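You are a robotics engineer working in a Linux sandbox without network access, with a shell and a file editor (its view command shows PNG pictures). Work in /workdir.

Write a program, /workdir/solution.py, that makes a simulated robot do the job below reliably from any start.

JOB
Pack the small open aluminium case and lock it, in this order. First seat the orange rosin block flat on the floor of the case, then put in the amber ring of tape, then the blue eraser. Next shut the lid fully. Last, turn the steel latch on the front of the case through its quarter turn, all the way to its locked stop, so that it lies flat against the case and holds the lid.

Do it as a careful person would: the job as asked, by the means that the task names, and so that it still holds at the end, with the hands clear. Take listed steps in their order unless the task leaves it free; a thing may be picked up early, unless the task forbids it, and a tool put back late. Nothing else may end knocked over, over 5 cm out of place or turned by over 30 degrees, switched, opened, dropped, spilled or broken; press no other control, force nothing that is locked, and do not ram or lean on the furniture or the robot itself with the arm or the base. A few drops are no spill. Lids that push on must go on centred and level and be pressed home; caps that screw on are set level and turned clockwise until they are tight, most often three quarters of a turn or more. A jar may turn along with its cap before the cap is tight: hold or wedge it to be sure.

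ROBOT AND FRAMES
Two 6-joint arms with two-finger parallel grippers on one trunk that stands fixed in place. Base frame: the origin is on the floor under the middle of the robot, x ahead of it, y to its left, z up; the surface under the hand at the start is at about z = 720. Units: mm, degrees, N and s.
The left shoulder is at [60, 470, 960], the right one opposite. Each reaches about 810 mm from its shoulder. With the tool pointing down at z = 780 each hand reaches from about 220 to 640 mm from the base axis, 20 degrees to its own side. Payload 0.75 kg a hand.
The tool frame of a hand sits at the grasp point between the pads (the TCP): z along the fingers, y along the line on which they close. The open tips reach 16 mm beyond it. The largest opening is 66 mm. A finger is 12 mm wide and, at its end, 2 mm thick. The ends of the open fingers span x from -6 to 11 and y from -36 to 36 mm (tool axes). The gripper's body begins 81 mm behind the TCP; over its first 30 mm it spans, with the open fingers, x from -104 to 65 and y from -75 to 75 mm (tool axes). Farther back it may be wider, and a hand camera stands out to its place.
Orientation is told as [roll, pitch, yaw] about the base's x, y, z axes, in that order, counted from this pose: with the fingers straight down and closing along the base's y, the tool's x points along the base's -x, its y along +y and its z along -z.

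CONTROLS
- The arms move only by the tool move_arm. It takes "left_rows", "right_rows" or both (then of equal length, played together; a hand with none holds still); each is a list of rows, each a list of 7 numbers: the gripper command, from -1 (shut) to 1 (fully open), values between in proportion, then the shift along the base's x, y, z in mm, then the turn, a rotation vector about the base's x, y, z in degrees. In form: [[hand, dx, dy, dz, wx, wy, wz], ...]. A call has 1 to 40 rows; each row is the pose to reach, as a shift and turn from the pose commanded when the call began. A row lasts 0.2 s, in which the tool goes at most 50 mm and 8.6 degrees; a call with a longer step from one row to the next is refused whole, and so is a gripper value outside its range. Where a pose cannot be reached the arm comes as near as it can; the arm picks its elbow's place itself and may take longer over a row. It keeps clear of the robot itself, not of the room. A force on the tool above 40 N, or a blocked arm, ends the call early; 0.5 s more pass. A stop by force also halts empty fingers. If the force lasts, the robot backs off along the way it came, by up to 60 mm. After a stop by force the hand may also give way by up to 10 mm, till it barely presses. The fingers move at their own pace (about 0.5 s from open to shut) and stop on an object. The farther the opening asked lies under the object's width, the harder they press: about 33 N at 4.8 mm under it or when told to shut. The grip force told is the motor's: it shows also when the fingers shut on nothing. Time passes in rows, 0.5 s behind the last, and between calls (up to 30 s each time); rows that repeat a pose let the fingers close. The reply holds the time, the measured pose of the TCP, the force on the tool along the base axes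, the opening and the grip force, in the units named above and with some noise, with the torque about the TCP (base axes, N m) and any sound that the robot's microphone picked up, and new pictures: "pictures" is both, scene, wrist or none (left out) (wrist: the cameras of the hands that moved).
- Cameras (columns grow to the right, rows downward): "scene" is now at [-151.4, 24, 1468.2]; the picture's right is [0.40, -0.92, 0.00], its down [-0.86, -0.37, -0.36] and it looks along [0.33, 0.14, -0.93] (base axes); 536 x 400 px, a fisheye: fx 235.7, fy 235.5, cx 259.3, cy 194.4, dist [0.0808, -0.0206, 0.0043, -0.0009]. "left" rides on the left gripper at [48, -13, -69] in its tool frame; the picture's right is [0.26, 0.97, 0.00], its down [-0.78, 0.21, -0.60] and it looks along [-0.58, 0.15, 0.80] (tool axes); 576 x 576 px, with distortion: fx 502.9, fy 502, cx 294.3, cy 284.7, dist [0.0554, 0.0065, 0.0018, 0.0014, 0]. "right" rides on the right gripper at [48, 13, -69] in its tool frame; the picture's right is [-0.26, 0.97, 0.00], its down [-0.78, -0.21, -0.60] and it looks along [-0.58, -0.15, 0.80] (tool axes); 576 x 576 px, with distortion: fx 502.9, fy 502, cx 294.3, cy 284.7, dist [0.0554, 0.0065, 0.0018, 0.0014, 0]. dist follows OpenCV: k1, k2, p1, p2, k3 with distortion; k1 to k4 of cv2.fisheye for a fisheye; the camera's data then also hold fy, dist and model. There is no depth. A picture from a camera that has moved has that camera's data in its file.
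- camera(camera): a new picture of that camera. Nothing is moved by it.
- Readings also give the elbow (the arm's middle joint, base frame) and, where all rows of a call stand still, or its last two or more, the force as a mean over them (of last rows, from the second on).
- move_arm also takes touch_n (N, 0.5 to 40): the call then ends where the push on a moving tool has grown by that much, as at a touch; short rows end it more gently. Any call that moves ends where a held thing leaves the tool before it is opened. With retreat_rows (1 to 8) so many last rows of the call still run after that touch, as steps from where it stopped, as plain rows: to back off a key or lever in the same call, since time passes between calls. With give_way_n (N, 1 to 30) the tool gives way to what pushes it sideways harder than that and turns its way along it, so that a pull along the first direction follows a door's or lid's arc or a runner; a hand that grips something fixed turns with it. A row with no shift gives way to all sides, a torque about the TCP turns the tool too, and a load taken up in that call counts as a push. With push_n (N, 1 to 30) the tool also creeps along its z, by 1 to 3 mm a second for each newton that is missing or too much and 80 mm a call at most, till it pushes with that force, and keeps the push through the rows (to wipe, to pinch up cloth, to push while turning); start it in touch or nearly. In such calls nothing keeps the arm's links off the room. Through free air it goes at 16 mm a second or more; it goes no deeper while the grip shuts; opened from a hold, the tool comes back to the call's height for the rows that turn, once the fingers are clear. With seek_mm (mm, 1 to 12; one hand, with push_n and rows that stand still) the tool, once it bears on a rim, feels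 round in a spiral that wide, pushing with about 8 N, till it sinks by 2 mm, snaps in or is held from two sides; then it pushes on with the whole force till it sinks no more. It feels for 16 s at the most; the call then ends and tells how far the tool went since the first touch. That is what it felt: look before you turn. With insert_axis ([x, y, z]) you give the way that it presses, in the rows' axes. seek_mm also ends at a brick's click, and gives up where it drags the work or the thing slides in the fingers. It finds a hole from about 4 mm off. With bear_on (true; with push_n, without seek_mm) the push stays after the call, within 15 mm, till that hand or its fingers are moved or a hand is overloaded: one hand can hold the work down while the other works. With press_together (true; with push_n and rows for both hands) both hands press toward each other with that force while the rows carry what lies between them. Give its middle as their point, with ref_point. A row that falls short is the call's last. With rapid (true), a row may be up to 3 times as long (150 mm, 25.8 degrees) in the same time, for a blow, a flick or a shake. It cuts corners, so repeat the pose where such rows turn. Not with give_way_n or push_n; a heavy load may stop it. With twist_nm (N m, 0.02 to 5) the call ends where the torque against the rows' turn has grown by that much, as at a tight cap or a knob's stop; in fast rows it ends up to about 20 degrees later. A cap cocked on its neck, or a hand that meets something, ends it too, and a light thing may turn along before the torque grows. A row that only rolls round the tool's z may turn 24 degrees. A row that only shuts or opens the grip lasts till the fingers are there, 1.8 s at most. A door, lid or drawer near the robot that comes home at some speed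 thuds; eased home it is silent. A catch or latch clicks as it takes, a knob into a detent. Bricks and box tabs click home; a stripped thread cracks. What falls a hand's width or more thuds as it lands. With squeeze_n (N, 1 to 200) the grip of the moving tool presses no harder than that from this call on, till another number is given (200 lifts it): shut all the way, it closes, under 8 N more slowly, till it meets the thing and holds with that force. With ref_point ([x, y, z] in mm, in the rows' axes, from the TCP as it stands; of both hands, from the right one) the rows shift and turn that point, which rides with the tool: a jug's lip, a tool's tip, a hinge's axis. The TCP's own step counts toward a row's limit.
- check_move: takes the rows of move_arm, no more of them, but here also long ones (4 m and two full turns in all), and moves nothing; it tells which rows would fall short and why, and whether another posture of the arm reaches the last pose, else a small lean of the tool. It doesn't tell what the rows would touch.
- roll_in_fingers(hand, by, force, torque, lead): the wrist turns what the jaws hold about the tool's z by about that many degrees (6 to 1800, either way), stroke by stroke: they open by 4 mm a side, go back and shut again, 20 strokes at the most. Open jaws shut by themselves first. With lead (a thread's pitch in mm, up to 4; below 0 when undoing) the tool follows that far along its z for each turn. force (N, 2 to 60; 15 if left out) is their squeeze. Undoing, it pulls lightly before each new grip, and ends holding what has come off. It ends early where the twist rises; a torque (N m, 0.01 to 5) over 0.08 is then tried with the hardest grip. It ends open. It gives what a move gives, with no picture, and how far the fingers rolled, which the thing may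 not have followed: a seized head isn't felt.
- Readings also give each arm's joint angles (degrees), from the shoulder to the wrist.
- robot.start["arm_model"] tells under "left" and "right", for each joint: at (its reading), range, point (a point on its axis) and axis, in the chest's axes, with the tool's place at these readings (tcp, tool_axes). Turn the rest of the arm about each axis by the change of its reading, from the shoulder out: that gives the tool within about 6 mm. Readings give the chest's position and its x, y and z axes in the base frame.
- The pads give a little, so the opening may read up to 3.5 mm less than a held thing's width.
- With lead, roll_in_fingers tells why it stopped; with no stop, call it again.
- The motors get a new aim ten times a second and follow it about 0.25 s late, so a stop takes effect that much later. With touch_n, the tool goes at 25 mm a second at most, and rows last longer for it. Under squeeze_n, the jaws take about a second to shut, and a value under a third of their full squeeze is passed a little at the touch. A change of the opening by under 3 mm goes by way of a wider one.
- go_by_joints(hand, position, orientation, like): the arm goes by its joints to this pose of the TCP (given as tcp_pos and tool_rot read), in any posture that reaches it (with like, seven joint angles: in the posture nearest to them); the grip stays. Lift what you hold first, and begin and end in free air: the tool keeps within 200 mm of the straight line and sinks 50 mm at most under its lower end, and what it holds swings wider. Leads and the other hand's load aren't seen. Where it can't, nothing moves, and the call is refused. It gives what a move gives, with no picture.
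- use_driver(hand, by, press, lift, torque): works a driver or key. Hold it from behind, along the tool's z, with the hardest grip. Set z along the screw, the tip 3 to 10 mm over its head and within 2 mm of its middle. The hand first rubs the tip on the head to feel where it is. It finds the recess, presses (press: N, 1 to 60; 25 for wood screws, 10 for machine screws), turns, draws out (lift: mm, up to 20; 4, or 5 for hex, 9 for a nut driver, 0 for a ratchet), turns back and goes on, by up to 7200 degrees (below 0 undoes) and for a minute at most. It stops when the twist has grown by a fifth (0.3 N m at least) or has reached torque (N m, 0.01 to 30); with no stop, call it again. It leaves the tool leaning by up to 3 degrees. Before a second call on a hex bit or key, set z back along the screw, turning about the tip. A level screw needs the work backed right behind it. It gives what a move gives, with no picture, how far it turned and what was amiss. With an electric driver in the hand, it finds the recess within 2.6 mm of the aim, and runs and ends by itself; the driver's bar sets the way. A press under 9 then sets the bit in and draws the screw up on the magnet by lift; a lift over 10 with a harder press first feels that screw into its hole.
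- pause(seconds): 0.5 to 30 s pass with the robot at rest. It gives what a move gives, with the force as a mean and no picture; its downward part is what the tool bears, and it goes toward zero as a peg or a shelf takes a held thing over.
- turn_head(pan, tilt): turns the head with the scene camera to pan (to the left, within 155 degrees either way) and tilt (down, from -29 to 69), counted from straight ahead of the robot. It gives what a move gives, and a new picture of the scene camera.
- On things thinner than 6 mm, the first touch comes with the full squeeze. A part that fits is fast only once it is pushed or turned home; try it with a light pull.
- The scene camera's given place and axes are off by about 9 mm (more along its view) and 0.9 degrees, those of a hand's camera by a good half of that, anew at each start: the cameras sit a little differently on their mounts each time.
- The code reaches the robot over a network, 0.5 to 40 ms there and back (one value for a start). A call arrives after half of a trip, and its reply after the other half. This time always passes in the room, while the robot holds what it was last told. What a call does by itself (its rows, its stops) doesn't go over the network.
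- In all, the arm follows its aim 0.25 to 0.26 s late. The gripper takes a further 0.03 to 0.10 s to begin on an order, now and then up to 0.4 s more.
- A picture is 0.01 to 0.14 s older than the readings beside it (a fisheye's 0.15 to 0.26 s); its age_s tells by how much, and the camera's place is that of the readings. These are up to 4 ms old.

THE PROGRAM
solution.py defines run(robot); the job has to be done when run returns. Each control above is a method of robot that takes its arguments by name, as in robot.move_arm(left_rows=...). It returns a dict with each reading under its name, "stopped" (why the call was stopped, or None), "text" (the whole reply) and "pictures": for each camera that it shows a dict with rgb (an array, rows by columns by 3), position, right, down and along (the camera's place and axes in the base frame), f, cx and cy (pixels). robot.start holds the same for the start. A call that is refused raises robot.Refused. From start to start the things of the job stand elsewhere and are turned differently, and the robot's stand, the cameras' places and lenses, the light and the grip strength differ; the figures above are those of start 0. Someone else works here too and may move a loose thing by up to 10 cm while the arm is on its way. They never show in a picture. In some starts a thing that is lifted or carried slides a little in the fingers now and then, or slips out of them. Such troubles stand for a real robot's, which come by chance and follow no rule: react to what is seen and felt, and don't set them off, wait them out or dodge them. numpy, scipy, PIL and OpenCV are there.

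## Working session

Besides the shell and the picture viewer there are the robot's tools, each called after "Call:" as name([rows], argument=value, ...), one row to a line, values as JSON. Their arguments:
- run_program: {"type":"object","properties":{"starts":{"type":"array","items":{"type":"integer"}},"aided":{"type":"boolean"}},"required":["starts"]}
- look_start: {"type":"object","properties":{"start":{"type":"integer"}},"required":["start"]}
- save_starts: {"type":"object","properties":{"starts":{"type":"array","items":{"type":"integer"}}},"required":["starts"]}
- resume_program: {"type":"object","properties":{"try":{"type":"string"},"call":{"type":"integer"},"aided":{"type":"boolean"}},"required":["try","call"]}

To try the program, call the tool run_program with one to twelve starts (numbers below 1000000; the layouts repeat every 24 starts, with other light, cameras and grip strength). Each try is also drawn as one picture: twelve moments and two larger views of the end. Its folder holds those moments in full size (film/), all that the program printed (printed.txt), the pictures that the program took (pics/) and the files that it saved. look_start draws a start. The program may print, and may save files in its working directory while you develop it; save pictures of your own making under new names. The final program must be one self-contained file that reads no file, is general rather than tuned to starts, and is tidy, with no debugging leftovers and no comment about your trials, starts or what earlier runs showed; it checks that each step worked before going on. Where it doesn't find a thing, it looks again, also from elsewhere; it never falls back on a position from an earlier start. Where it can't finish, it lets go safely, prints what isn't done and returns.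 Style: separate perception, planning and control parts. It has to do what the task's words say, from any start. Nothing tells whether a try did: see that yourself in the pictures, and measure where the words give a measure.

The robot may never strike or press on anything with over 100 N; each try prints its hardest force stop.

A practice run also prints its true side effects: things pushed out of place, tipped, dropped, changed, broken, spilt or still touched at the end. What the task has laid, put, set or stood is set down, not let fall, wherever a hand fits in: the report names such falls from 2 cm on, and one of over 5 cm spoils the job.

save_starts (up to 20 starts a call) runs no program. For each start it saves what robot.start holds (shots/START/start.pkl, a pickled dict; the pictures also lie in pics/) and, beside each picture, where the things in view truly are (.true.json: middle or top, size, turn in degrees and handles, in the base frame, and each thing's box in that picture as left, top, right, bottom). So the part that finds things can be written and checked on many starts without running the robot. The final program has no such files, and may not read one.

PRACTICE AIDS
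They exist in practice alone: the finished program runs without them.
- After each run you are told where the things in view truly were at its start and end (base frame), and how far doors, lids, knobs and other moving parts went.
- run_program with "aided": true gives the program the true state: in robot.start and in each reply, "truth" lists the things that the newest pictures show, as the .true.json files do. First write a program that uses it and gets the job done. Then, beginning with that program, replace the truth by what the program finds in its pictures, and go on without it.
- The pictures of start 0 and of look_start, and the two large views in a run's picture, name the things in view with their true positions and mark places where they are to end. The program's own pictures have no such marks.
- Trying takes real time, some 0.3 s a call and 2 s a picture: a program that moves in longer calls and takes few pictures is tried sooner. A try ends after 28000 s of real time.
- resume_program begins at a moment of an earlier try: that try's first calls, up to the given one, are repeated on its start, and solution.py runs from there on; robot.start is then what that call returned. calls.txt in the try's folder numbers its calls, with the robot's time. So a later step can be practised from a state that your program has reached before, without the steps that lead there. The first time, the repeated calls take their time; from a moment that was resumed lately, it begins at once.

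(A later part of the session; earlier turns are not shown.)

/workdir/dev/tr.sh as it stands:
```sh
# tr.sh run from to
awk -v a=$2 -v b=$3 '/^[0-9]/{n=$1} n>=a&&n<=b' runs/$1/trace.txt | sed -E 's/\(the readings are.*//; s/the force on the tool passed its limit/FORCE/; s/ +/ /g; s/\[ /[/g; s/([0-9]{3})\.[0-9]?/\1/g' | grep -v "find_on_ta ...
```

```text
truly, at the end (base frame, mm): parts case lid middle [473.0, -4.0, 792.0], turned to -0.0 degrees (shut 0.0, open 100.0); parts case latch middle [431.0, -2.0, 756.0], turned to 0.1 degrees (shut 0.0, open 80.0); steel parts dish middle [540.0, 455.0, 728.0], turned 90.0 degrees; repair book cover middle [595.0, 338.0, 734.0], turned to -0.0 degrees (shut 0.0, open 180.0); repair book middle [595.0, 338.0, 727.0], turned 86.0 degrees; navy curtain middle [574.0, -482.0, 1033.0], its own corners [[554.0, -649.0, 153.0], [583.0, -308.0, 154.0], [587.0, -305.0, 1910.0], [569.0, -650.0, 1910.0]], 2% lying open; heating mat plug middle [490.0, 640.0, 753.0], turned 90.0 degrees; glass screen guard middle [602.0, 171.0, 720.0], turned 142.0 degrees; parts case handle middle [458.0, -3.0, 806.0], turned to -0.0 degrees (shut 0.0, open 178.0); aluminium parts case middle [473.0, -4.0, 745.0], turned -92.0 degrees; toothpick middle [700.0, -229.0, 753.0], turned 90.0 degrees; toothpick pot cap middle [709.0, -226.0, 784.0], turned 90.0 degrees; white wiping rag middle [693.0, 213.0, 724.0], its own corners [[693.0, 114.0, 721.0], [629.0, 206.0, 721.0], [696.0, 307.0, 721.0], [631.0, 221.0, 723.0]], 58% lying open; toothpick middle [706.0, -230.0, 753.0], turned 90.0 degrees; toothpick middle [704.0, -222.0, 753.0], turned 90.0 degrees; toothpick middle [705.0, -215.0, 753.0], turned 90.0 degrees
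truly, parts that move: parts case lid turns from 0 (shut) to 100 (open) degrees: 100 at the start, -0 to 100 on the way, -0 at the end; parts case latch turns from 0 (shut) to 80 (open) degrees: 80 at the start, 0.1 to 80 on the way, 0.1 at the end; parts case handle turns from 0 (shut) to 178 (open) degrees: 0 at the start, 0 to 0.1 on the way, -0 at the end; repair book cover turns from 0 (shut) to 180 (open) degrees: -0 at the start, -0 to -0 on the way, -0 at the end; nipper handle turns from 0 (shut) to 28 (open) degrees: -0 at the start, -0 to -0 on the way, -0 at the end; lamp swivel turns from -70 (shut) to 70 (open) degrees: -0 at the start, -0 to -0 on the way, -0 at the end
The case is packed, shut and locked.

start 1004: the program ran to its end; ended at 295 s after 120 calls; force stops 0; side effects: none; picture: runs/027_start1004/film.png
truly, at the start (base frame, mm): rosin block middle [365.0, -162.0, 728.0], turned -76.0 degrees; parts case top [470.0, 0.0, 723.0], turned -90.0 degrees; amber tape roll middle [264.0, -49.0, 726.0], turned -97.0 degrees; blue eraser middle [391.0, 255.0, 724.0], turned -83.0 degrees; parts case lid middle [537.0, 0.0, 805.0], turned to 100.0 degrees (shut 0.0, open 100.0); parts case latch middle [415.0, 0.0, 743.0], turned to 80.0 degrees (shut 0.0, open 80.0); parts case handle middle [554.0, 0.0, 817.0], turned to 0.0 degrees (shut 0.0, open 178.0); aluminium parts case middle [470.0, 0.0, 745.0], turned -90.0 degrees; alcohol bottle cap middle [719.0, -152.0, 822.0], turned 72.0 degrees; navy curtain middle [574.0, -482.0, 1033.0], its own corners [[554.0, -649.0, 153.0], [583.0, -308.0, 154.0], [587.0, -305.0, 1910.0], [569.0, -650.0, 1910.0]], 2% lying open; toothpick pot cap middle [709.0, -226.0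, 784.0], turned 90.0 degrees; toothpick middle [700.0, -229.0, 753.0], turned 90.0 degrees; toothpick middle [704.0, -222.0, 753.0], turned 90.0 degrees; toothpick middle [705.0, -215.0, 753.0], turned 90.0 degrees; alcohol bottle middle [719.0, -152.0, 766.0], turned 72.0 degrees; toothpick pot middle [709.0, -226.0, 752.0], turned 90.0 degrees
truly, at the end (base frame, mm): parts case lid middle [473.0, -3.0, 792.0], turned to -0.0 degrees (shut 0.0, open 100.0); parts case latch middle [431.0, -2.0, 756.0], turned to 0.1 degrees (shut 0.0, open 80.0); steel parts dish middle [540.0, 455.0, 728.0], turned 90.0 degrees; repair book cover middle [595.0, 338.0, 734.0], turned to -0.0 degrees (shut 0.0, open 180.0); navy curtain middle [574.0, -482.0, 1033.0], its own corners [[554.0, -649.0, 153.0], [583.0, -308.0, 154.0], [587.0, -305.0, 1910.0], [569.0, -650.0, 1910.0]], 2% lying open; repair book middle [595.0, 338.0, 727.0], turned 86.0 degrees; heating mat plug middle [490.0, 640.0, 753.0], turned 90.0 degrees; parts case handle middle [458.0, -3.0, 806.0], turned to -0.0 degrees (shut 0.0, open 178.0); glass screen guard middle [602.0, 171.0, 720.0], turned 142.0 degrees; aluminium parts case middle [473.0, -3.0, 745.0], turned -92.0 degrees; toothpick pot cap middle [709.0, -226.0, 784.0], turned 90.0 degrees; toothpick middle [706.0, -230.0, 753.0], turned 90.0 degrees; toothpick middle [704.0, -222.0, 753.0], turned 90.0 degrees; white wiping rag middle [693.0, 213.0, 724.0], its own corners [[693.0, 114.0, 721.0], [629.0, 206.0, 721.0], [696.0, 307.0, 721.0], [631.0, 221.0, 723.0]], 58% lying open; toothpick middle [705.0, -215.0, 753.0], turned 90.0 degrees; toothpick middle [709.0, -223.0, 753.0], turned 90.0 degrees
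truly, parts that move: parts case lid turns from 0 (shut) to 100 (open) degrees: 100 at the start, -0 to 100 on the way, -0 at the end; parts case latch turns from 0 (shut) to 80 (open) degrees: 80 at the start, 0.1 to 80 on the way, 0.1 at the end; parts case handle turns from 0 (shut) to 178 (open) degrees: 0 at the start, 0 to 0.1 on the way, -0 at the end; repair book cover turns from 0 (shut) to 180 (open) degrees: -0 at the start, -0 to -0 on the way, -0 at the end; nipper handle turns from 0 (shut) to 28 (open) degrees: -0 at the start, -0 to -0 on the way, -0 at the end; lamp lower arm turns from -15 (shut) to 35 (open) degrees: -0 at the start, -0 to -0 on the way, -0 at the end
The case is packed, shut and locked.

start 1005: the program ran to its end; ended at 294 s after 120 calls; force stops 0; side effects: none; picture: runs/027_start1005/film.png
truly, at the start (base frame, mm): rosin block middle [349.0, -269.0, 728.0], turned 10.0 degrees; parts case top [420.0, -50.0, 723.0], turned -90.0 degrees; amber tape roll middle [363.0, 69.0, 726.0], turned -132.0 degrees; parts case lid middle [487.0, -50.0, 805.0], turned to 100.0 degrees (shut 0.0, open 100.0); parts case latch middle [365.0, -50.0, 743.0], turned to 80.0 degrees (shut 0.0, open 80.0); parts case handle middle [504.0, -50.0, 817.0], turned to 0.0 degrees (shut 0.0, open 178.0); aluminium parts case middle [420.0, -50.0, 745.0], turned -90.0 degrees; alcohol bottle cap middle [669.0, -202.0, 822.0], turned 72.0 degrees; navy curtain middle [524.0, -532.0, 1033.0], its own corners [[504.0, -699.0, 153.0], [533.0, -358.0, 154.0], [537.0, -355.0, 1910.0], [519.0, -700.0, 1910.0]], 2% lying open; toothpick pot cap middle [659.0, -276.0, 784.0], turned 90.0 degrees; sealed cleaner tin middle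 [629.0, 23.0, 788.0], turned 83.0 degrees; toothpick middle [650.0, -279.0, 753.0], turned 90.0 degrees; glass screen guard middle [552.0, 121.0, 720.0], turned 142.0 degrees; toothpick middle [654.0, -272.0, 753.0], turned 90.0 degrees; toothpick middle [655.0, -265.0, 753.0], turned 90.0 degrees; toothpick middle [659.0, -273.0, 753.0], turned 90.0 degrees
truly, at the end (base frame, mm): parts case lid middle [424.0, -54.0, 792.0], turned to -0.0 degrees (shut 0.0, open 100.0); parts case latch middle [382.0, -52.0, 756.0], turned to 0.1 degrees (shut 0.0, open 80.0); steel parts dish middle [490.0, 405.0, 728.0], turned 90.0 degrees; repair book cover middle [545.0, 288.0, 734.0], turned to -0.0 degrees (shut 0.0, open 180.0); repair book middle [545.0, 288.0, 727.0], turned 86.0 degrees; parts case handle middle [409.0, -53.0, 806.0], turned to -0.0 degrees (shut 0.0, open 178.0); heating mat plug middle [440.0, 590.0, 753.0], turned 90.0 degrees; navy curtain middle [524.0, -532.0, 1033.0], its own corners [[504.0, -699.0, 153.0], [533.0, -358.0, 154.0], [537.0, -355.0, 1910.0], [519.0, -700.0, 1910.0]], 2% lying open; aluminium parts case middle [424.0, -54.0, 745.0], turned -92.0 degrees; toothpick pot cap middle [659.0, -276.0, 784.0], turned 90.0 degrees; toothpick middle [650.0, -279.0, 753.0], turned 90.0 degrees; glass screen guard middle [552.0, 121.0, 720.0], turned 142.0 degrees; toothpick middle [654.0, -272.0, 753.0], turned 90.0 degrees; toothpick middle [656.0, -280.0, 753.0], turned 90.0 degrees; toothpick middle [655.0, -265.0, 753.0], turned 90.0 degrees; toothpick middle [659.0, -273.0, 753.0], turned 90.0 degrees
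truly, parts that move: parts case lid turns from 0 (shut) to 100 (open) degrees: 100 at the start, -0 to 100 on the way, -0 at the end; parts case latch turns from 0 (shut) to 80 (open) degrees: 80 at the start, 0.1 to 80 on the way, 0.1 at the end; parts case handle turns from 0 (shut) to 178 (open) degrees: 0 at the start, 0 to 0.1 on the way, -0 at the end; repair book cover turns from 0 (shut) to 180 (open) degrees: -0 at the start, -0 to -0 on the way, -0 at the end; nipper handle turns from 0 (shut) to 28 (open) degrees: -0 at the start, -0 to -0 on the way, -0 at the end; lamp lower arm turns from -15 (shut) to 35 (open) degrees: -0 at the start, -0 to -0 on the way, -0 at the end
The case is packed, shut and locked.

start 1006: the program ran to its end; ended at 301 s after 123 calls; force stops 0; side effects: none; picture: runs/027_start1006/film.png
truly, at the start (base frame, mm): rosin block middle [375.0, -198.0, 728.0], turned -32.0 degrees; parts case top [420.0, 50.0, 723.0], turned -90.0 degrees; amber tape roll middle [319.0, 72.0, 726.0], turned 155.0 degrees; blue eraser middle [233.0, 248.0, 724.0], turned 62.0 degrees; parts case lid middle [487.0, 50.0, 805.0], turned to 100.0 degrees (shut 0.0, open 100.0); parts case latch middle [365.0, 50.0, 743.0], turned to 80.0 degrees (shut 0.0, open 80.0); parts case handle middle [504.0, 50.0, 817.0], turned to 0.0 degrees (shut 0.0, open 178.0); aluminium parts case middle [420.0, 50.0, 745.0], turned -90.0 degrees; navy curtain middle [524.0, -432.0, 1033.0], its own corners [[504.0, -599.0, 153.0], [533.0, -258.0, 154.0], [537.0, -255.0, 1910.0], [519.0, -600.0, 1910.0]], 2% lying open; alcohol bottle cap middle [669.0, -102.0, 822.0], turned 72.0 degrees
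truly, at the end (base frame, mm): parts case lid middle [425.0, 46.0, 792.0], turned to -0.0 degrees (shut 0.0, open 100.0); parts case latch middle [383.0, 49.0, 756.0], turned to 0.1 degrees (shut 0.0, open 80.0); navy curtain middle [524.0, -432.0, 1033.0], its own corners [[504.0, -599.0, 153.0], [533.0, -258.0, 154.0], [537.0, -255.0, 1910.0], [519.0, -600.0, 1910.0]], 2% lying open; repair book cover middle [545.0, 388.0, 734.0], turned to -0.0 degrees (shut 0.0, open 180.0); repair book middle [545.0, 388.0, 727.0], turned 86.0 degrees; steel parts dish middle [490.0, 505.0, 728.0], turned 90.0 degrees; parts case handle middle [410.0, 47.0, 806.0], turned to -0.0 degrees (shut 0.0, open 178.0); glass screen guard middle [552.0, 221.0, 720.0], turned 142.0 degrees; aluminium parts case middle [425.0, 46.0, 745.0], turned -93.0 degrees; white wiping rag middle [643.0, 263.0, 724.0], its own corners [[643.0, 164.0, 721.0], [579.0, 256.0, 721.0], [646.0, 357.0, 721.0], [581.0, 271.0, 723.0]], 58% lying open; heating mat plug middle [440.0, 690.0, 753.0], turned 90.0 degrees; toothpick pot cap middle [659.0, -176.0, 784.0], turned 90.0 degrees; sealed cleaner tin middle [629.0, 123.0, 788.0], turned 83.0 degrees; desk lamp cord middle [661.0, 477.0, 731.0]; lamp swivel middle [718.0, 288.0, 767.0], turned to -0.0 degrees (shut -70.0, open 70.0); alcohol bottle cap middle [669.0, -102.0, 822.0], turned 72.0 degrees
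truly, parts that move: parts case lid turns from 0 (shut) to 100 (open) degrees: 100 at the start, -0 to 100 on the way, -0 at the end; parts case latch turns from 0 (shut) to 80 (open) degrees: 80 at the start, 0.1 to 80 on the way, 0.1 at the end; parts case handle turns from 0 (shut) to 178 (open) degrees: 0 at the start, 0 to 0.2 on the way, -0 at the end; repair book cover turns from 0 (shut) to 180 (open) degrees: -0 at the start, -0 to -0 on the way, -0 at the end; nipper handle turns from 0 (shut) to 28 (open) degrees: -0 at the start, -0 to -0 on the way, -0 at the end; lamp swivel turns from -70 (shut) to 70 (open) degrees: -0 at the start, -0 to -0 on the way, -0 at the end
The case is packed, shut and locked.

start 1007: the program ran to its end; ended at 305 s after 129 calls; force stops 0; side effects: none; picture: runs/027_start1007/film.png
truly, at the start (base frame, mm): rosin block middle [322.0, 33.0, 728.0], turned 76.0 degrees; parts case top [420.0, 50.0, 723.0], turned -90.0 degrees; amber tape roll middle [247.0, 96.0, 726.0], turned 85.0 degrees; blue eraser middle [283.0, 162.0, 724.0], turned 172.0 degrees; parts case lid middle [487.0, 50.0, 805.0], turned to 100.0 degrees (shut 0.0, open 100.0); parts case latch middle [365.0, 50.0, 743.0], turned to 80.0 degrees (shut 0.0, open 80.0); parts case handle middle [504.0, 50.0, 817.0], turned to 0.0 degrees (shut 0.0, open 178.0); aluminium parts case middle [420.0, 50.0, 745.0], turned -90.0 degrees; glass screen guard middle [552.0, 221.0, 720.0], turned 142.0 degrees; lamp lower arm middle [739.0, 258.0, 942.0], turned to -0.0 degrees (shut -15.0, open 35.0); sealed cleaner tin middle [629.0, 123.0, 788.0], turned 83.0 degrees; repair book cover middle [545.0, 388.0, 734.0], turned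 to -0.0 degrees (shut 0.0, open 180.0); repair book middle [545.0, 388.0, 727.0], turned 86.0 degrees; alcohol bottle cap middle [669.0, -102.0, 822.0], turned 72.0 degrees; phone display middle [677.0, 117.0, 792.0], turned 173.0 degrees; white wiping rag middle [643.0, 263.0, 724.0], its own corners [[643.0, 164.0, 721.0], [579.0, 256.0, 721.0], [646.0, 357.0, 721.0], [581.0, 271.0, 723.0]], 58% lying open
truly, at the end (base frame, mm): parts case lid middle [424.0, 47.0, 792.0], turned to -0.0 degrees (shut 0.0, open 100.0); parts case latch middle [382.0, 48.0, 756.0], turned to 0.1 degrees (shut 0.0, open 80.0); navy curtain middle [524.0, -432.0, 1033.0], its own corners [[504.0, -599.0, 153.0], [533.0, -258.0, 154.0], [537.0, -255.0, 1910.0], [519.0, -600.0, 1910.0]], 2% lying open; repair book cover middle [545.0, 388.0, 734.0], turned to -0.0 degrees (shut 0.0, open 180.0); repair book middle [545.0, 388.0, 727.0], turned 86.0 degrees; parts case handle middle [409.0, 48.0, 806.0], turned to -0.0 degrees (shut 0.0, open 178.0); glass screen guard middle [552.0, 221.0, 720.0], turned 142.0 degrees; aluminium parts case middle [425.0, 47.0, 745.0], turned -91.0 degrees; desk lamp plug middle [570.0, 570.0, 753.0], turned 90.0 degrees; white wiping rag middle [643.0, 263.0, 724.0], its own corners [[643.0, 164.0, 721.0], [579.0, 256.0, 721.0], [646.0, 357.0, 721.0], [581.0, 271.0, 723.0]], 58% lying open; heating mat plug middle [440.0, 690.0, 753.0], turned 90.0 degrees; sealed cleaner tin middle [629.0, 123.0, 788.0], turned 83.0 degrees; toothpick pot cap middle [659.0, -176.0, 784.0], turned 90.0 degrees; lamp swivel middle [718.0, 288.0, 767.0], turned to -0.0 degrees (shut -70.0, open 70.0); nipper handle middle [687.0, 190.0, 728.0], turned to -0.0 degrees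 (shut 0.0, open 28.0); phone display middle [677.0, 117.0, 792.0], turned 173.0 degrees
truly, parts that move: parts case lid turns from 0 (shut) to 100 (open) degrees: 100 at the start, -0 to 100 on the way, -0 at the end; parts case latch turns from 0 (shut) to 80 (open) degrees: 80 at the start, 0.1 to 80 on the way, 0.1 at the end; parts case handle turns from 0 (shut) to 178 (open) degrees: 0 at the start, 0 to 0.1 on the way, -0 at the end; lamp lower arm turns from -15 (shut) to 35 (open) degrees: -0 at the start, -0 to -0 on the way, -0 at the end; repair book cover turns from 0 (shut) to 180 (open) degrees: -0 at the start, -0 to -0 on the way, -0 at the end; nipper handle turns from 0 (shut) to 28 (open) degrees: -0 at the start, -0 to -0 on the way, -0 at the end; lamp swivel turns from -70 (shut) to 70 (open) degrees: -0 at the start, -0 to -0 on the way, -0 at the end
the eraser is no longer where it was; trying again
The case is packed, shut and locked.

start 1008: the program ran to its end; ended at 301 s after 119 calls; force stops 0; side effects: none; picture: runs/027_start1008/film.png
truly, at the start (base frame, mm): rosin block middle [426.0, -242.0, 728.0], turned 169.0 degrees; amber tape roll middle [271.0, -17.0, 726.0], turned 30.0 degrees; blue eraser middle [267.0, 97.0, 724.0], turned -7.0 degrees; parts case lid middle [537.0, 0.0, 805.0], turned to 100.0 degrees (shut 0.0, open 100.0); parts case latch middle [415.0, 0.0, 743.0], turned to 80.0 degrees (shut 0.0, open 80.0); parts case handle middle [554.0, 0.0, 817.0], turned to 0.0 degrees (shut 0.0, open 178.0); aluminium parts case middle [470.0, 0.0, 745.0], turned -90.0 degrees; navy curtain middle [574.0, -482.0, 1033.0], its own corners [[554.0, -649.0, 153.0], [583.0, -308.0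, 154.0], [587.0, -305.0, 1910.0], [569.0, -650.0, 1910.0]], 2% lying open; alcohol bottle cap middle [719.0, -152.0, 822.0], turned 72.0 degrees; toothpick pot cap middle [709.0, -226.0, 784.0], turned 90.0 degrees; toothpick middle [700.0, -229.0, 753.0], turned 90.0 degrees; toothpick middle [704.0, -222.0, 753.0], turned 90.0 degrees; toothpick middle [705.0, -215.0, 753.0], turned 90.0 degrees; toothpick pot middle [709.0, -226.0, 752.0], turned 90.0 degrees; alcohol bottle middle [719.0, -152.0, 766.0], turned 72.0 degrees; toothpick middle [714.0, -236.0, 753.0], turned 90.0 degrees
truly, at the end (base frame, mm): parts case lid middle [473.0, -3.0, 792.0], turned to -0.0 degrees (shut 0.0, open 100.0); parts case latch middle [431.0, -1.0, 756.0], turned to 0.1 degrees (shut 0.0, open 80.0); steel parts dish middle [540.0, 455.0, 728.0], turned 90.0 degrees; repair book cover middle [595.0, 338.0, 734.0], turned to -0.0 degrees (shut 0.0, open 180.0); repair book middle [595.0, 338.0, 727.0], turned 86.0 degrees; navy curtain middle [574.0, -482.0, 1033.0], its own corners [[554.0, -649.0, 153.0], [583.0, -308.0, 154.0], [587.0, -305.0, 1910.0], [569.0, -650.0, 1910.0]], 2% lying open; heating mat plug middle [490.0, 640.0, 753.0], turned 90.0 degrees; parts case handle middle [458.0, -2.0, 806.0], turned to -0.0 degrees (shut 0.0, open 178.0); glass screen guard middle [602.0, 171.0, 720.0], turned 142.0 degrees; aluminium parts case middle [473.0, -3.0, 745.0], turned -92.0 degrees; toothpick pot cap middle [709.0, -226.0, 784.0], turned 90.0 degrees; white wiping rag middle [693.0, 213.0, 724.0], its own corners [[693.0, 114.0, 721.0], [629.0, 206.0, 721.0], [696.0, 307.0, 721.0], [631.0, 221.0, 723.0]], 58% lying open
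truly, parts that move: parts case lid turns from 0 (shut) to 100 (open) degrees: 100 at the start, -0 to 100 on the way, -0 at the end; parts case latch turns from 0 (shut) to 80 (open) degrees: 80 at the start, 0.1 to 80 on the way, 0.1 at the end; parts case handle turns from 0 (shut) to 178 (open) degrees: 0 at the start, 0 to 0.1 on the way, -0 at the end; repair book cover turns from 0 (shut) to 180 (open) degrees: -0 at the start, -0 to -0 on the way, -0 at the end; nipper handle turns from 0 (shut) to 28 (open) degrees: -0 at the start, -0 to -0 on the way, -0 at the end; lamp lower arm turns from -15 (shut) to 35 (open) degrees: -0 at the start, -0 to -0 on the way, -0 at the end
The case is packed, shut and locked.

start 1009: the program ran to its end; ended at 298 s after 118 calls; force stops 0; side effects: none; picture: runs/027_start1009/film.png
truly, at the start (base frame, mm): rosin block middle [375.0, -84.0, 728.0], turned 167.0 degrees; parts case top [470.0, 0.0, 723.0], turned -90.0 degrees; amber tape roll middle [390.0, 49.0, 726.0], turned -16.0 degrees; blue eraser middle [397.0, 167.0, 724.0], turned 9.0 degrees; parts case lid middle [537.0, 0.0, 805.0], turned to 100.0 degrees (shut 0.0, open 100.0); parts case latch middle [415.0, 0.0, 743.0], turned to 80.0 degrees (shut 0.0, open 80.0); parts case handle middle [554.0, 0.0, 817.0], turned to 0.0 degrees (shut 0.0, open 178.0); aluminium parts case middle [470.0, 0.0, 745.0], turned -90.0 degrees; navy curtain middle [575.0, -482.0, 1033.0], its own corners [[555.0, -649.0, 153.0], [583.0, -308.0, 154.0], [587.0, -305.0, 1910.0], [569.0, -650.0, 1910.0]], 2% lying open; alcohol bottle cap middle [719.0, -152.0, 822.0], turned 72.0 degrees
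truly, at the end (base frame, mm): parts case lid middle [473.0, -3.0, 792.0], turned to -0.0 degrees (shut 0.0, open 100.0); parts case latch middle [431.0, -2.0, 756.0], turned to 0.1 degrees (shut 0.0, open 80.0); steel parts dish middle [540.0, 455.0, 728.0], turned 90.0 degrees; repair book cover middle [595.0, 338.0, 734.0], turned to -0.0 degrees (shut 0.0, open 180.0); navy curtain middle [575.0, -482.0, 1033.0], its own corners [[555.0, -649.0, 153.0], [583.0, -308.0, 154.0], [587.0, -305.0, 1910.0], [569.0, -650.0, 1910.0]], 2% lying open; repair book middle [595.0, 338.0, 727.0], turned 86.0 degrees; heating mat plug middle [490.0, 640.0, 753.0], turned 90.0 degrees; parts case handle middle [458.0, -3.0, 806.0], turned to -0.0 degrees (shut 0.0, open 178.0); glass screen guard middle [602.0, 171.0, 720.0], turned 142.0 degrees; aluminium parts case middle [473.0, -3.0, 745.0], turned -92.0 degrees; toothpick pot cap middle [709.0, -226.0, 784.0], turned 90.0 degrees; toothpick middle [700.0, -229.0, 753.0], turned 90.0 degrees; white wiping rag middle [693.0, 213.0, 724.0], its own corners [[693.0, 115.0, 721.0], [628.0, 207.0, 721.0], [696.0, 307.0, 721.0], [631.0, 221.0, 723.0]], 58% lying open; toothpick middle [706.0, -230.0, 753.0], turned 90.0 degrees; toothpick middle [704.0, -222.0, 753.0], turned 90.0 degrees; toothpick middle [705.0, -215.0, 753.0], turned 90.0 degrees
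truly, parts that move: parts case lid turns from 0 (shut) to 100 (open) degrees: 100 at the start, -0 to 100 on the way, -0 at the end; parts case latch turns from 0 (shut) to 80 (open) degrees: 80 at the start, 0.1 to 80 on the way, 0.1 at the end; parts case handle turns from 0 (shut) to 178 (open) degrees: 0 at the start, 0 to 0.1 on the way, -0 at the end; repair book cover turns from 0 (shut) to 180 (open) degrees: -0 at the start, -0 to -0 on the way, -0 at the end; nipper handle turns from 0 (shut) to 28 (open) degrees: -0 at the start, -0 to -0 on the way, -0 at the end; lamp swivel turns from -70 (shut) to 70 (open) degrees: -0 at the start, -0 to -0 on the way, -0 at the end
The case is packed, shut and locked.

start 1010: the program ran to its end; ended at 354 s after 137 calls; force stops 0; side effects: none; picture: runs/027_start1010/film.png
truly, at the start (base frame, mm): rosin block middle [353.0, -44.0, 728.0], turned -158.0 degrees; parts case top [420.0, 50.0, 723.0], turned -90.0 degrees; amber tape roll middle [244.0, -29.0, 726.0], turned -32.0 degrees; blue eraser middle [362.0, 264.0, 724.0], turned -117.0 degrees; parts case lid middle [487.0, 50.0, 805.0], turned to 100.0 degrees (shut 0.0, open 100.0); parts case latch middle [365.0, 50.0, 743.0], turned to 80.0 degrees (shut 0.0, open 80.0); parts case handle middle [504.0, 50.0, 817.0], turned to 0.0 degrees (shut 0.0, open 178.0); aluminium parts case middle [420.0, 50.0, 745.0], turned -90.0 degrees; alcohol bottle cap middle [669.0, -102.0, 822.0], turned 72.0 degrees; navy curtain middle [524.0, -432.0, 1033.0], its own corners [[504.0, -599.0, 153.0], [533.0, -258.0, 154.0], [537.0, -255.0, 1910.0], [519.0, -600.0, 1910.0]], 2% lying open; glass screen guard middle [552.0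, 221.0, 720.0], turned 142.0 degrees; sealed cleaner tin middle [629.0, 123.0, 788.0], turned 83.0 degrees; toothpick pot cap middle [659.0, -176.0, 784.0], turned 90.0 degrees; toothpick middle [650.0, -179.0, 753.0], turned 90.0 degrees; alcohol bottle middle [669.0, -102.0, 766.0], turned 72.0 degrees; toothpick middle [655.0, -165.0, 753.0], turned 90.0 degrees
truly, at the end (base frame, mm): parts case lid middle [423.0, 48.0, 792.0], turned to -0.0 degrees (shut 0.0, open 100.0); parts case latch middle [381.0, 49.0, 756.0], turned to 0.1 degrees (shut 0.0, open 80.0); navy curtain middle [524.0, -432.0, 1033.0], its own corners [[504.0, -599.0, 153.0], [533.0, -258.0, 154.0], [537.0, -255.0, 1910.0], [519.0, -600.0, 1910.0]], 2% lying open; repair book cover middle [545.0, 388.0, 734.0], turned to -0.0 degrees (shut 0.0, open 180.0); repair book middle [545.0, 388.0, 727.0], turned 86.0 degrees; steel parts dish middle [490.0, 505.0, 728.0], turned 90.0 degrees; parts case handle middle [408.0, 48.0, 806.0], turned to -0.0 degrees (shut 0.0, open 178.0); glass screen guard middle [552.0, 221.0, 720.0], turned 142.0 degrees; aluminium parts case middle [423.0, 48.0, 745.0], turned -91.0 degrees; desk lamp plug middle [570.0, 570.0, 753.0], turned 90.0 degrees; white wiping rag middle [643.0, 263.0, 724.0], its own corners [[643.0, 164.0, 721.0], [579.0, 256.0, 721.0], [646.0, 357.0, 721.0], [581.0, 271.0, 723.0]], 58% lying open; heating mat plug middle [440.0, 690.0, 753.0], turned 90.0 degrees; sealed cleaner tin middle [629.0, 123.0, 788.0], turned 83.0 degrees; toothpick pot cap middle [659.0, -176.0, 784.0], turned 90.0 degrees; desk lamp cord middle [661.0, 477.0, 731.0]; lamp swivel middle [718.0, 288.0, 767.0], turned to -0.0 degrees (shut -70.0, open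 70.0)
truly, parts that move: parts case lid turns from 0 (shut) to 100 (open) degrees: 100 at the start, -0 to 100 on the way, -0 at the end; parts case latch turns from 0 (shut) to 80 (open) degrees: 80 at the start, 0.1 to 80 on the way, 0.1 at the end; parts case handle turns from 0 (shut) to 178 (open) degrees: 0 at the start, 0 to 0.1 on the way, -0 at the end; repair book cover turns from 0 (shut) to 180 (open) degrees: -0 at the start, -0 to -0 on the way, -0 at the end; nipper handle turns from 0 (shut) to 28 (open) degrees: -0 at the start, -0 to -0 on the way, -0 at the end; lamp swivel turns from -70 (shut) to 70 (open) degrees: -0 at the start, -0 to -0 on the way, -0 at the end
The case is packed, shut and locked.

start 1011: the program ran to its end; ended at 269 s after 110 calls; force stops 0; side effects: none; picture: runs/027_start1011/film.png
truly, at the start (base frame, mm): rosin block middle [365.0, -151.0, 728.0], turned 128.0 degrees; parts case top [470.0, -50.0, 723.0], turned -90.0 degrees; blue eraser middle [291.0, 154.0, 724.0], turned 113.0 degrees; parts case lid middle [537.0, -50.0, 805.0], turned to 100.0 degrees (shut 0.0, open 100.0); parts case latch middle [415.0, -50.0, 743.0], turned to 80.0 degrees (shut 0.0, open 80.0); parts case handle middle [554.0, -50.0, 817.0], turned to 0.0 degrees (shut 0.0, open 178.0); aluminium parts case middle [470.0, -50.0, 745.0], turned -90.0 degrees; navy curtain middle [574.0, -532.0, 1033.0], its own corners [[554.0, -699.0, 153.0], [583.0, -358.0, 154.0], [587.0, -355.0, 1910.0], [569.0, -700.0, 1910.0]], 2% lying open; alcohol bottle cap middle [719.0, -202.0, 822.0], turned 72.0 degrees; toothpick pot cap middle [709.0, -276.0, 784.0], turned 90.0 degrees; toothpick middle [700.0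, -279.0, 753.0], turned 90.0 degrees; toothpick middle [704.0, -272.0, 753.0], turned 90.0 degrees; toothpick middle [705.0, -265.0, 753.0], turned 90.0 degrees; alcohol bottle middle [719.0, -202.0, 766.0], turned 72.0 degrees; toothpick pot middle [709.0, -276.0, 752.0], turned 90.0 degrees; toothpick middle [714.0, -286.0, 753.0], turned 90.0 degrees
truly, at the end (base frame, mm): parts case lid middle [474.0, -56.0, 792.0], turned to -0.0 degrees (shut 0.0, open 100.0); parts case latch middle [432.0, -53.0, 756.0], turned to 0.1 degrees (shut 0.0, open 80.0); steel parts dish middle [540.0, 405.0, 728.0], turned 90.0 degrees; parts case handle middle [459.0, -55.0, 806.0], turned to -0.0 degrees (shut 0.0, open 178.0); heating mat plug middle [490.0, 590.0, 753.0], turned 90.0 degrees; repair book cover middle [595.0, 288.0, 734.0], turned to -0.0 degrees (shut 0.0, open 180.0); repair book middle [595.0, 288.0, 727.0], turned 86.0 degrees; navy curtain middle [574.0, -532.0, 1033.0], its own corners [[554.0, -699.0, 153.0], [583.0, -358.0, 154.0], [587.0, -355.0, 1910.0], [569.0, -700.0, 1910.0]], 2% lying open; aluminium parts case middle [474.0, -56.0, 745.0], turned -93.0 degrees; glass screen guard middle [602.0, 121.0, 720.0], turned 142.0 degrees; toothpick middle [700.0, -279.0, 753.0], turned 90.0 degrees; toothpick pot cap middle [709.0, -276.0, 784.0], turned 90.0 degrees; toothpick middle [704.0, -272.0, 753.0], turned 90.0 degrees; toothpick middle [706.0, -280.0, 753.0], turned 90.0 degrees; toothpick middle [705.0, -265.0, 753.0], turned 90.0 degrees; toothpick middle [709.0, -273.0, 753.0], turned 90.0 degrees
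truly, parts that move: parts case lid turns from 0 (shut) to 100 (open) degrees: 100 at the start, -0 to 100 on the way, -0 at the end; parts case latch turns from 0 (shut) to 80 (open) degrees: 80 at the start, 0.1 to 80 on the way, 0.1 at the end; parts case handle turns from 0 (shut) to 178 (open) degrees: 0 at the start, 0 to 0.1 on the way, -0 at the end; repair book cover turns from 0 (shut) to 180 (open) degrees: -0 at the start, -0 to -0 on the way, -0 at the end; nipper handle turns from 0 (shut) to 28 (open) degrees: -0 at the start, -0 to -0 on the way, -0 at the end; lamp lower arm turns from -15 (shut) to 35 (open) degrees: -0 at the start, -0 to -0 on the way, -0 at the end
The case is packed, shut and locked.
```

```bash
cd /workdir && ls runs/027_start1001 runs/027_start1001/pics | tr '\n' ' ' | sed 's/[0-9a-z_]*\.json//g' | cut -c1-1500; echo; sed -n 38,60p runs/027_start1001/calls.txt | cut -c1-220; cat dev/mont.py
```

```text
runs/027_start1001: calls.txt film film.png pics printed.txt solution.py  runs/027_start1001/pics:  000_left.png  000_right.png  000_scene.png  004_left.png  006_left.png  007_right.png  010_left.png  013_left.png  015_left.png  018_left.png  022_right.png  025_right.png  027_right.png  031_left.png  035_right.png  039_left.png  043_right.png  047_right.png  053_right.png  057_right.png  078_right.png  080_right.png  083_right.png  086_right.png  092_right.png  098_right.png  117_right.png  119_right.png  122_right.png  125_right.png  130_right.png  136_right.png  155_right.png  157_right.png  159_right.png  163_right.png  168_right.png  173_right.png  191_right.png  193_right.png  195_right.png  198_right.png  204_right.png  210_right.png  227_right.png  229_right.png  232_right.png  235_right.png  240_right.png  244_right.png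  261_right.png  263_right.png  265_right.png  268_right.png  274_right.png  278_right.png  288_right.png  290_right.png  293_right.png  298_right.png  301_right.png  312_right.png  315_left.png  318_left.png  323_left.png  327_left.png  336_left.png  348_left.png  359_left.png 

38 102.8 s move_arm
39 103.9 s move_arm
40 105.8 s move_arm
41 105.8 s camera
42 114.0 s move_arm
43 115.3 s move_arm
44 115.3 s camera
45 117.6 s move_arm
46 119.1 s move_arm
47 121.4 s move_arm
48 123.9 s move_arm
49 126.5 s move_arm
50 135.4 s move_arm
51 144.0 s move_arm
52 145.3 s move_arm
53 147.0 s move_arm
54 148.9 s move_arm
55 150.8 s move_arm
56 152.0 s move_arm
57 154.5 s move_arm
58 155.6 s move_arm
59 162.8 s move_arm
60 162.8 s camera
import sys,numpy as np
from PIL import Image,ImageDraw
def mont(ims,n=3,out='/workdir/pics/m.png',labels=None,scale=1):
    ims=[Image.open(i).convert('RGB') if isinstance(i,str) else Image.fromarray(i).convert('RGB') for i in ims]
    if scale!=1: ims=[i.resize((int(i.width*scale),int(i.height*scale)),Image.LANCZOS) for i in ims]
    w=max(i.width for i in ims);h=max(i.height for i in ims)
    M=Image.new('RGB',(w*min(n,len(ims)),h*((len(ims)+n-1)//n)))
    for k,i in enumerate(ims):
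        M.paste(i,(w*(k%n),h*(k//n)))
        if labels: ImageDraw.Draw(M).text((w*(k%n)+3,h*(k//n)+3),str(labels[k]),fill=(0,255,0))
    M.save(out)
if __name__=='__main__':
    fs=sys.argv[3:]
    mont(fs,int(sys.argv[1]),labels=[f.split('/')[-1] for f in fs],scale=float(sys.argv[2]))
```

```bash
cd /workdir && P=runs/027_start1001/pics; python3 dev/mont.py 4 0.55 $P/057_right.png $P/078_right.png $P/098_right.png $P/136_right.png $P/173_right.png $P/244_right.png $P/278_right.png $P/288_right.png
```

```text
(no output)
```

View /workdir/pics/m.png

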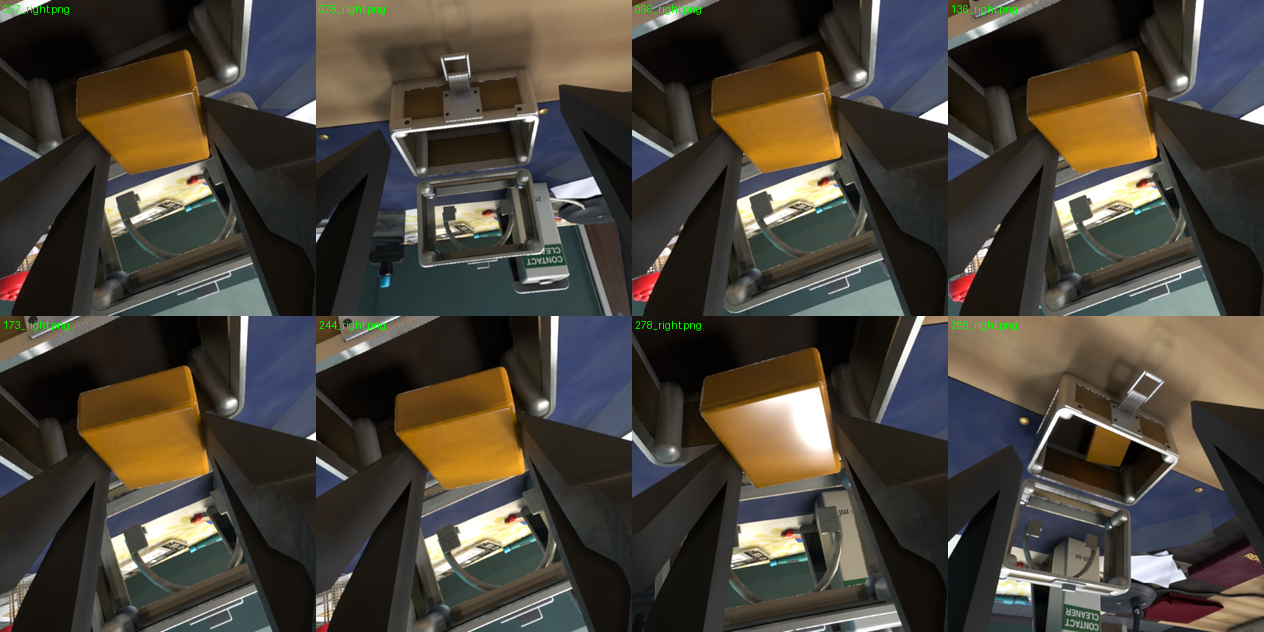

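```bash
cd /workdir && cp solution.py sol_027.py && cat src/*.py dev/dbg1.py > solution.py
```

```text
(no output)
```

Call:
run_program(starts=[1001], aided=true)

```text
start 1001: the program ran to its end; ended at 377 s after 153 calls; force stops 0; side effects: none; picture: runs/028_start1001/film.png
truly, at the start (base frame, mm): rosin block middle [416.0, -220.0, 728.0], turned -106.0 degrees; parts case top [520.0, 0.0, 723.0], turned -90.0 degrees; amber tape roll middle [289.0, -25.0, 726.0], turned -25.0 degrees; blue eraser middle [483.0, 234.0, 724.0], turned -131.0 degrees; parts case lid middle [587.0, 0.0, 805.0], turned to 100.0 degrees (shut 0.0, open 100.0); parts case latch middle [465.0, 0.0, 743.0], turned to 80.0 degrees (shut 0.0, open 80.0); aluminium parts case middle [520.0, 0.0, 745.0], turned -90.0 degrees; parts case handle middle [604.0, 0.0, 817.0], turned to 0.0 degrees (shut 0.0, open 178.0)
truly, at the end (base frame, mm): parts case lid middle [526.0, -5.0, 792.0], turned to -0.0 degrees (shut 0.0, open 100.0); parts case latch middle [483.0, -4.0, 756.0], turned to 0.1 degrees (shut 0.0, open 80.0); navy curtain middle [624.0, -482.0, 1033.0], its own corners [[604.0, -649.0, 153.0], [633.0, -308.0, 154.0], [637.0, -305.0, 1910.0], [619.0, -650.0, 1910.0]], 2% lying open; repair book cover middle [645.0, 338.0, 734.0], turned to -0.0 degrees (shut 0.0, open 180.0); repair book middle [645.0, 338.0, 727.0], turned 86.0 degrees; heating mat plug middle [540.0, 640.0, 753.0], turned 90.0 degrees; parts case handle middle [511.0, -4.0, 806.0], turned to -0.0 degrees (shut 0.0, open 178.0); glass screen guard middle [652.0, 171.0, 720.0], turned 142.0 degrees; aluminium parts case middle [526.0, -5.0, 745.0], turned -92.0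 degrees
truly, parts that move: parts case lid turns from 0 (shut) to 100 (open) degrees: 100 at the start, -0 to 100 on the way, -0 at the end; parts case latch turns from 0 (shut) to 80 (open) degrees: 80 at the start, 0.1 to 80 on the way, 0.1 at the end; parts case handle turns from 0 (shut) to 178 (open) degrees: 0 at the start, 0 to 0.3 on the way, -0 at the end; repair book cover turns from 0 (shut) to 180 (open) degrees: -0 at the start, -0 to -0 on the way, -0 at the end; nipper handle turns from 0 (shut) to 28 (open) degrees: -0 at the start, -0 to -0 on the way, -0 at the end; lamp lower arm turns from -15 (shut) to 35 (open) degrees: -0 at the start, -0 to -0 on the way, -0 at the end; lamp swivel turns from -70 (shut) to 70 (open) degrees: -0 at the start, -0 to -0 on the way, -0 at the end
the rosin block did not come to rest on its seat; trying again
The case is packed, shut and locked.
```

```bash
cd /workdir && python3 dev/sm.py 028; bash dev/tr.sh 028_start1001 36 60
```

```text
028_1001 mnt 74 74 97 | case 79 cal 1.2 | held 0.85 1.6 2.5 1.8 | take 1.4 low 3.9 | in 0/0 74  83  88 | latch 79 -1 tc | rosin ('731', 't0') case 520,0,0 521,0,0 524,-4,-2 526,-5,-2
      SETBACK the rosin block did not come to rest on its seat
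      Fmax [(26, 44, '78'), (25, 65, '18'), (25, 63, '126')] qmin (9, 42, '74')
      last seen | rosin 531,7,731 y-78 t0 | tape 531,6,745 y-150 t0 | eraser 526,11,755 y148 t0
36 PIC r
 find_on_table rosin block 0.99 [413 -221 728] -15
37 96s r take to [413 -221 728] miss [-0.9 -1.1 -0.9] w 54.1 q113 F14
40 100s r take to [413 -221 760] miss [0. -0.1 -0.6] w 34.9 q113 F16
41 PIC r rosin=416,-221,760 y-105 t0;
 find_held 0.97 [-0.6 -0.1 -0.2] [-0.5 0. -0.8]
42 108s r set_in_case/bring_over_seat/travel/go to [527 7.8 798] miss [0.2 -0.9 -3. ] w 34.7 q51 F9
43 110s r set_in_case/bring_over_seat to [527 7.8 792] miss [-0.9 -0.9 -1.6] w 34.7 q51 F7
44 PIC r rosin=526,7,792 y-90 t12;
 find_held 0.89 [-0.3 0.2 -1.1] [-0.2 0.4 -0.7]
 case_in_place True
45 112s r set_in_case/lower to [527 7.8 770] miss [-1.4 -3.9 -5.3] w 34.7 q52 F17
46 114s r set_in_case/lower to [527 7.8 756] miss [-2. -2.2 -2.7] w 34.7 q52 F7
47 116s r set_in_case/lower to [527 7.8 743] miss [-2.3 -2. 0.5] w 34.7 q52 F25
48 120s r set_in_case/lower to [527 7.8 729] miss [3.8 1.6 13. ] w 34.7 q51 F21
SETBACK the rosin block did not come to rest on its seat
49 122s r empty_hands/lay_aside/travel/go/draw_up to [530 9.3 792] miss [2.5 1.9 2.5] w 34.7 q51 F25
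52 141s r empty_hands/lay_aside/travel/go to [330 -209 756] miss [2.7 0.9 0.8] w 34.7 q93 F6
53 143s r empty_hands/lay_aside/lower to [330 -209 748] miss [-0.5 1.1 0.7] w 34.7 q92 F16
54 145s r empty_hands/lay_aside/lower to [330 -209 735] miss [2.2 0.9 0.6] w 34.7 q92 F12
55 146s r empty_hands/lay_aside/lower to [330 -209 721] miss [3.1 1.9 5.6] w 34.7 q91 F23
57 150s r empty_hands/lay_aside/let_go to [334 -206 785 ] miss [2.1 1.6 1. ] w 41.9 q91 F8
59 158s r empty_hands/view_case/travel/go to [407 4.3 825] miss [1.1 0.7 0.3] w 66.0 q67 F23
60 PIC r rosin=335,-207,728 y111 t0; case=521,0,745 y-90 t0;
 fit_case 0.89
```

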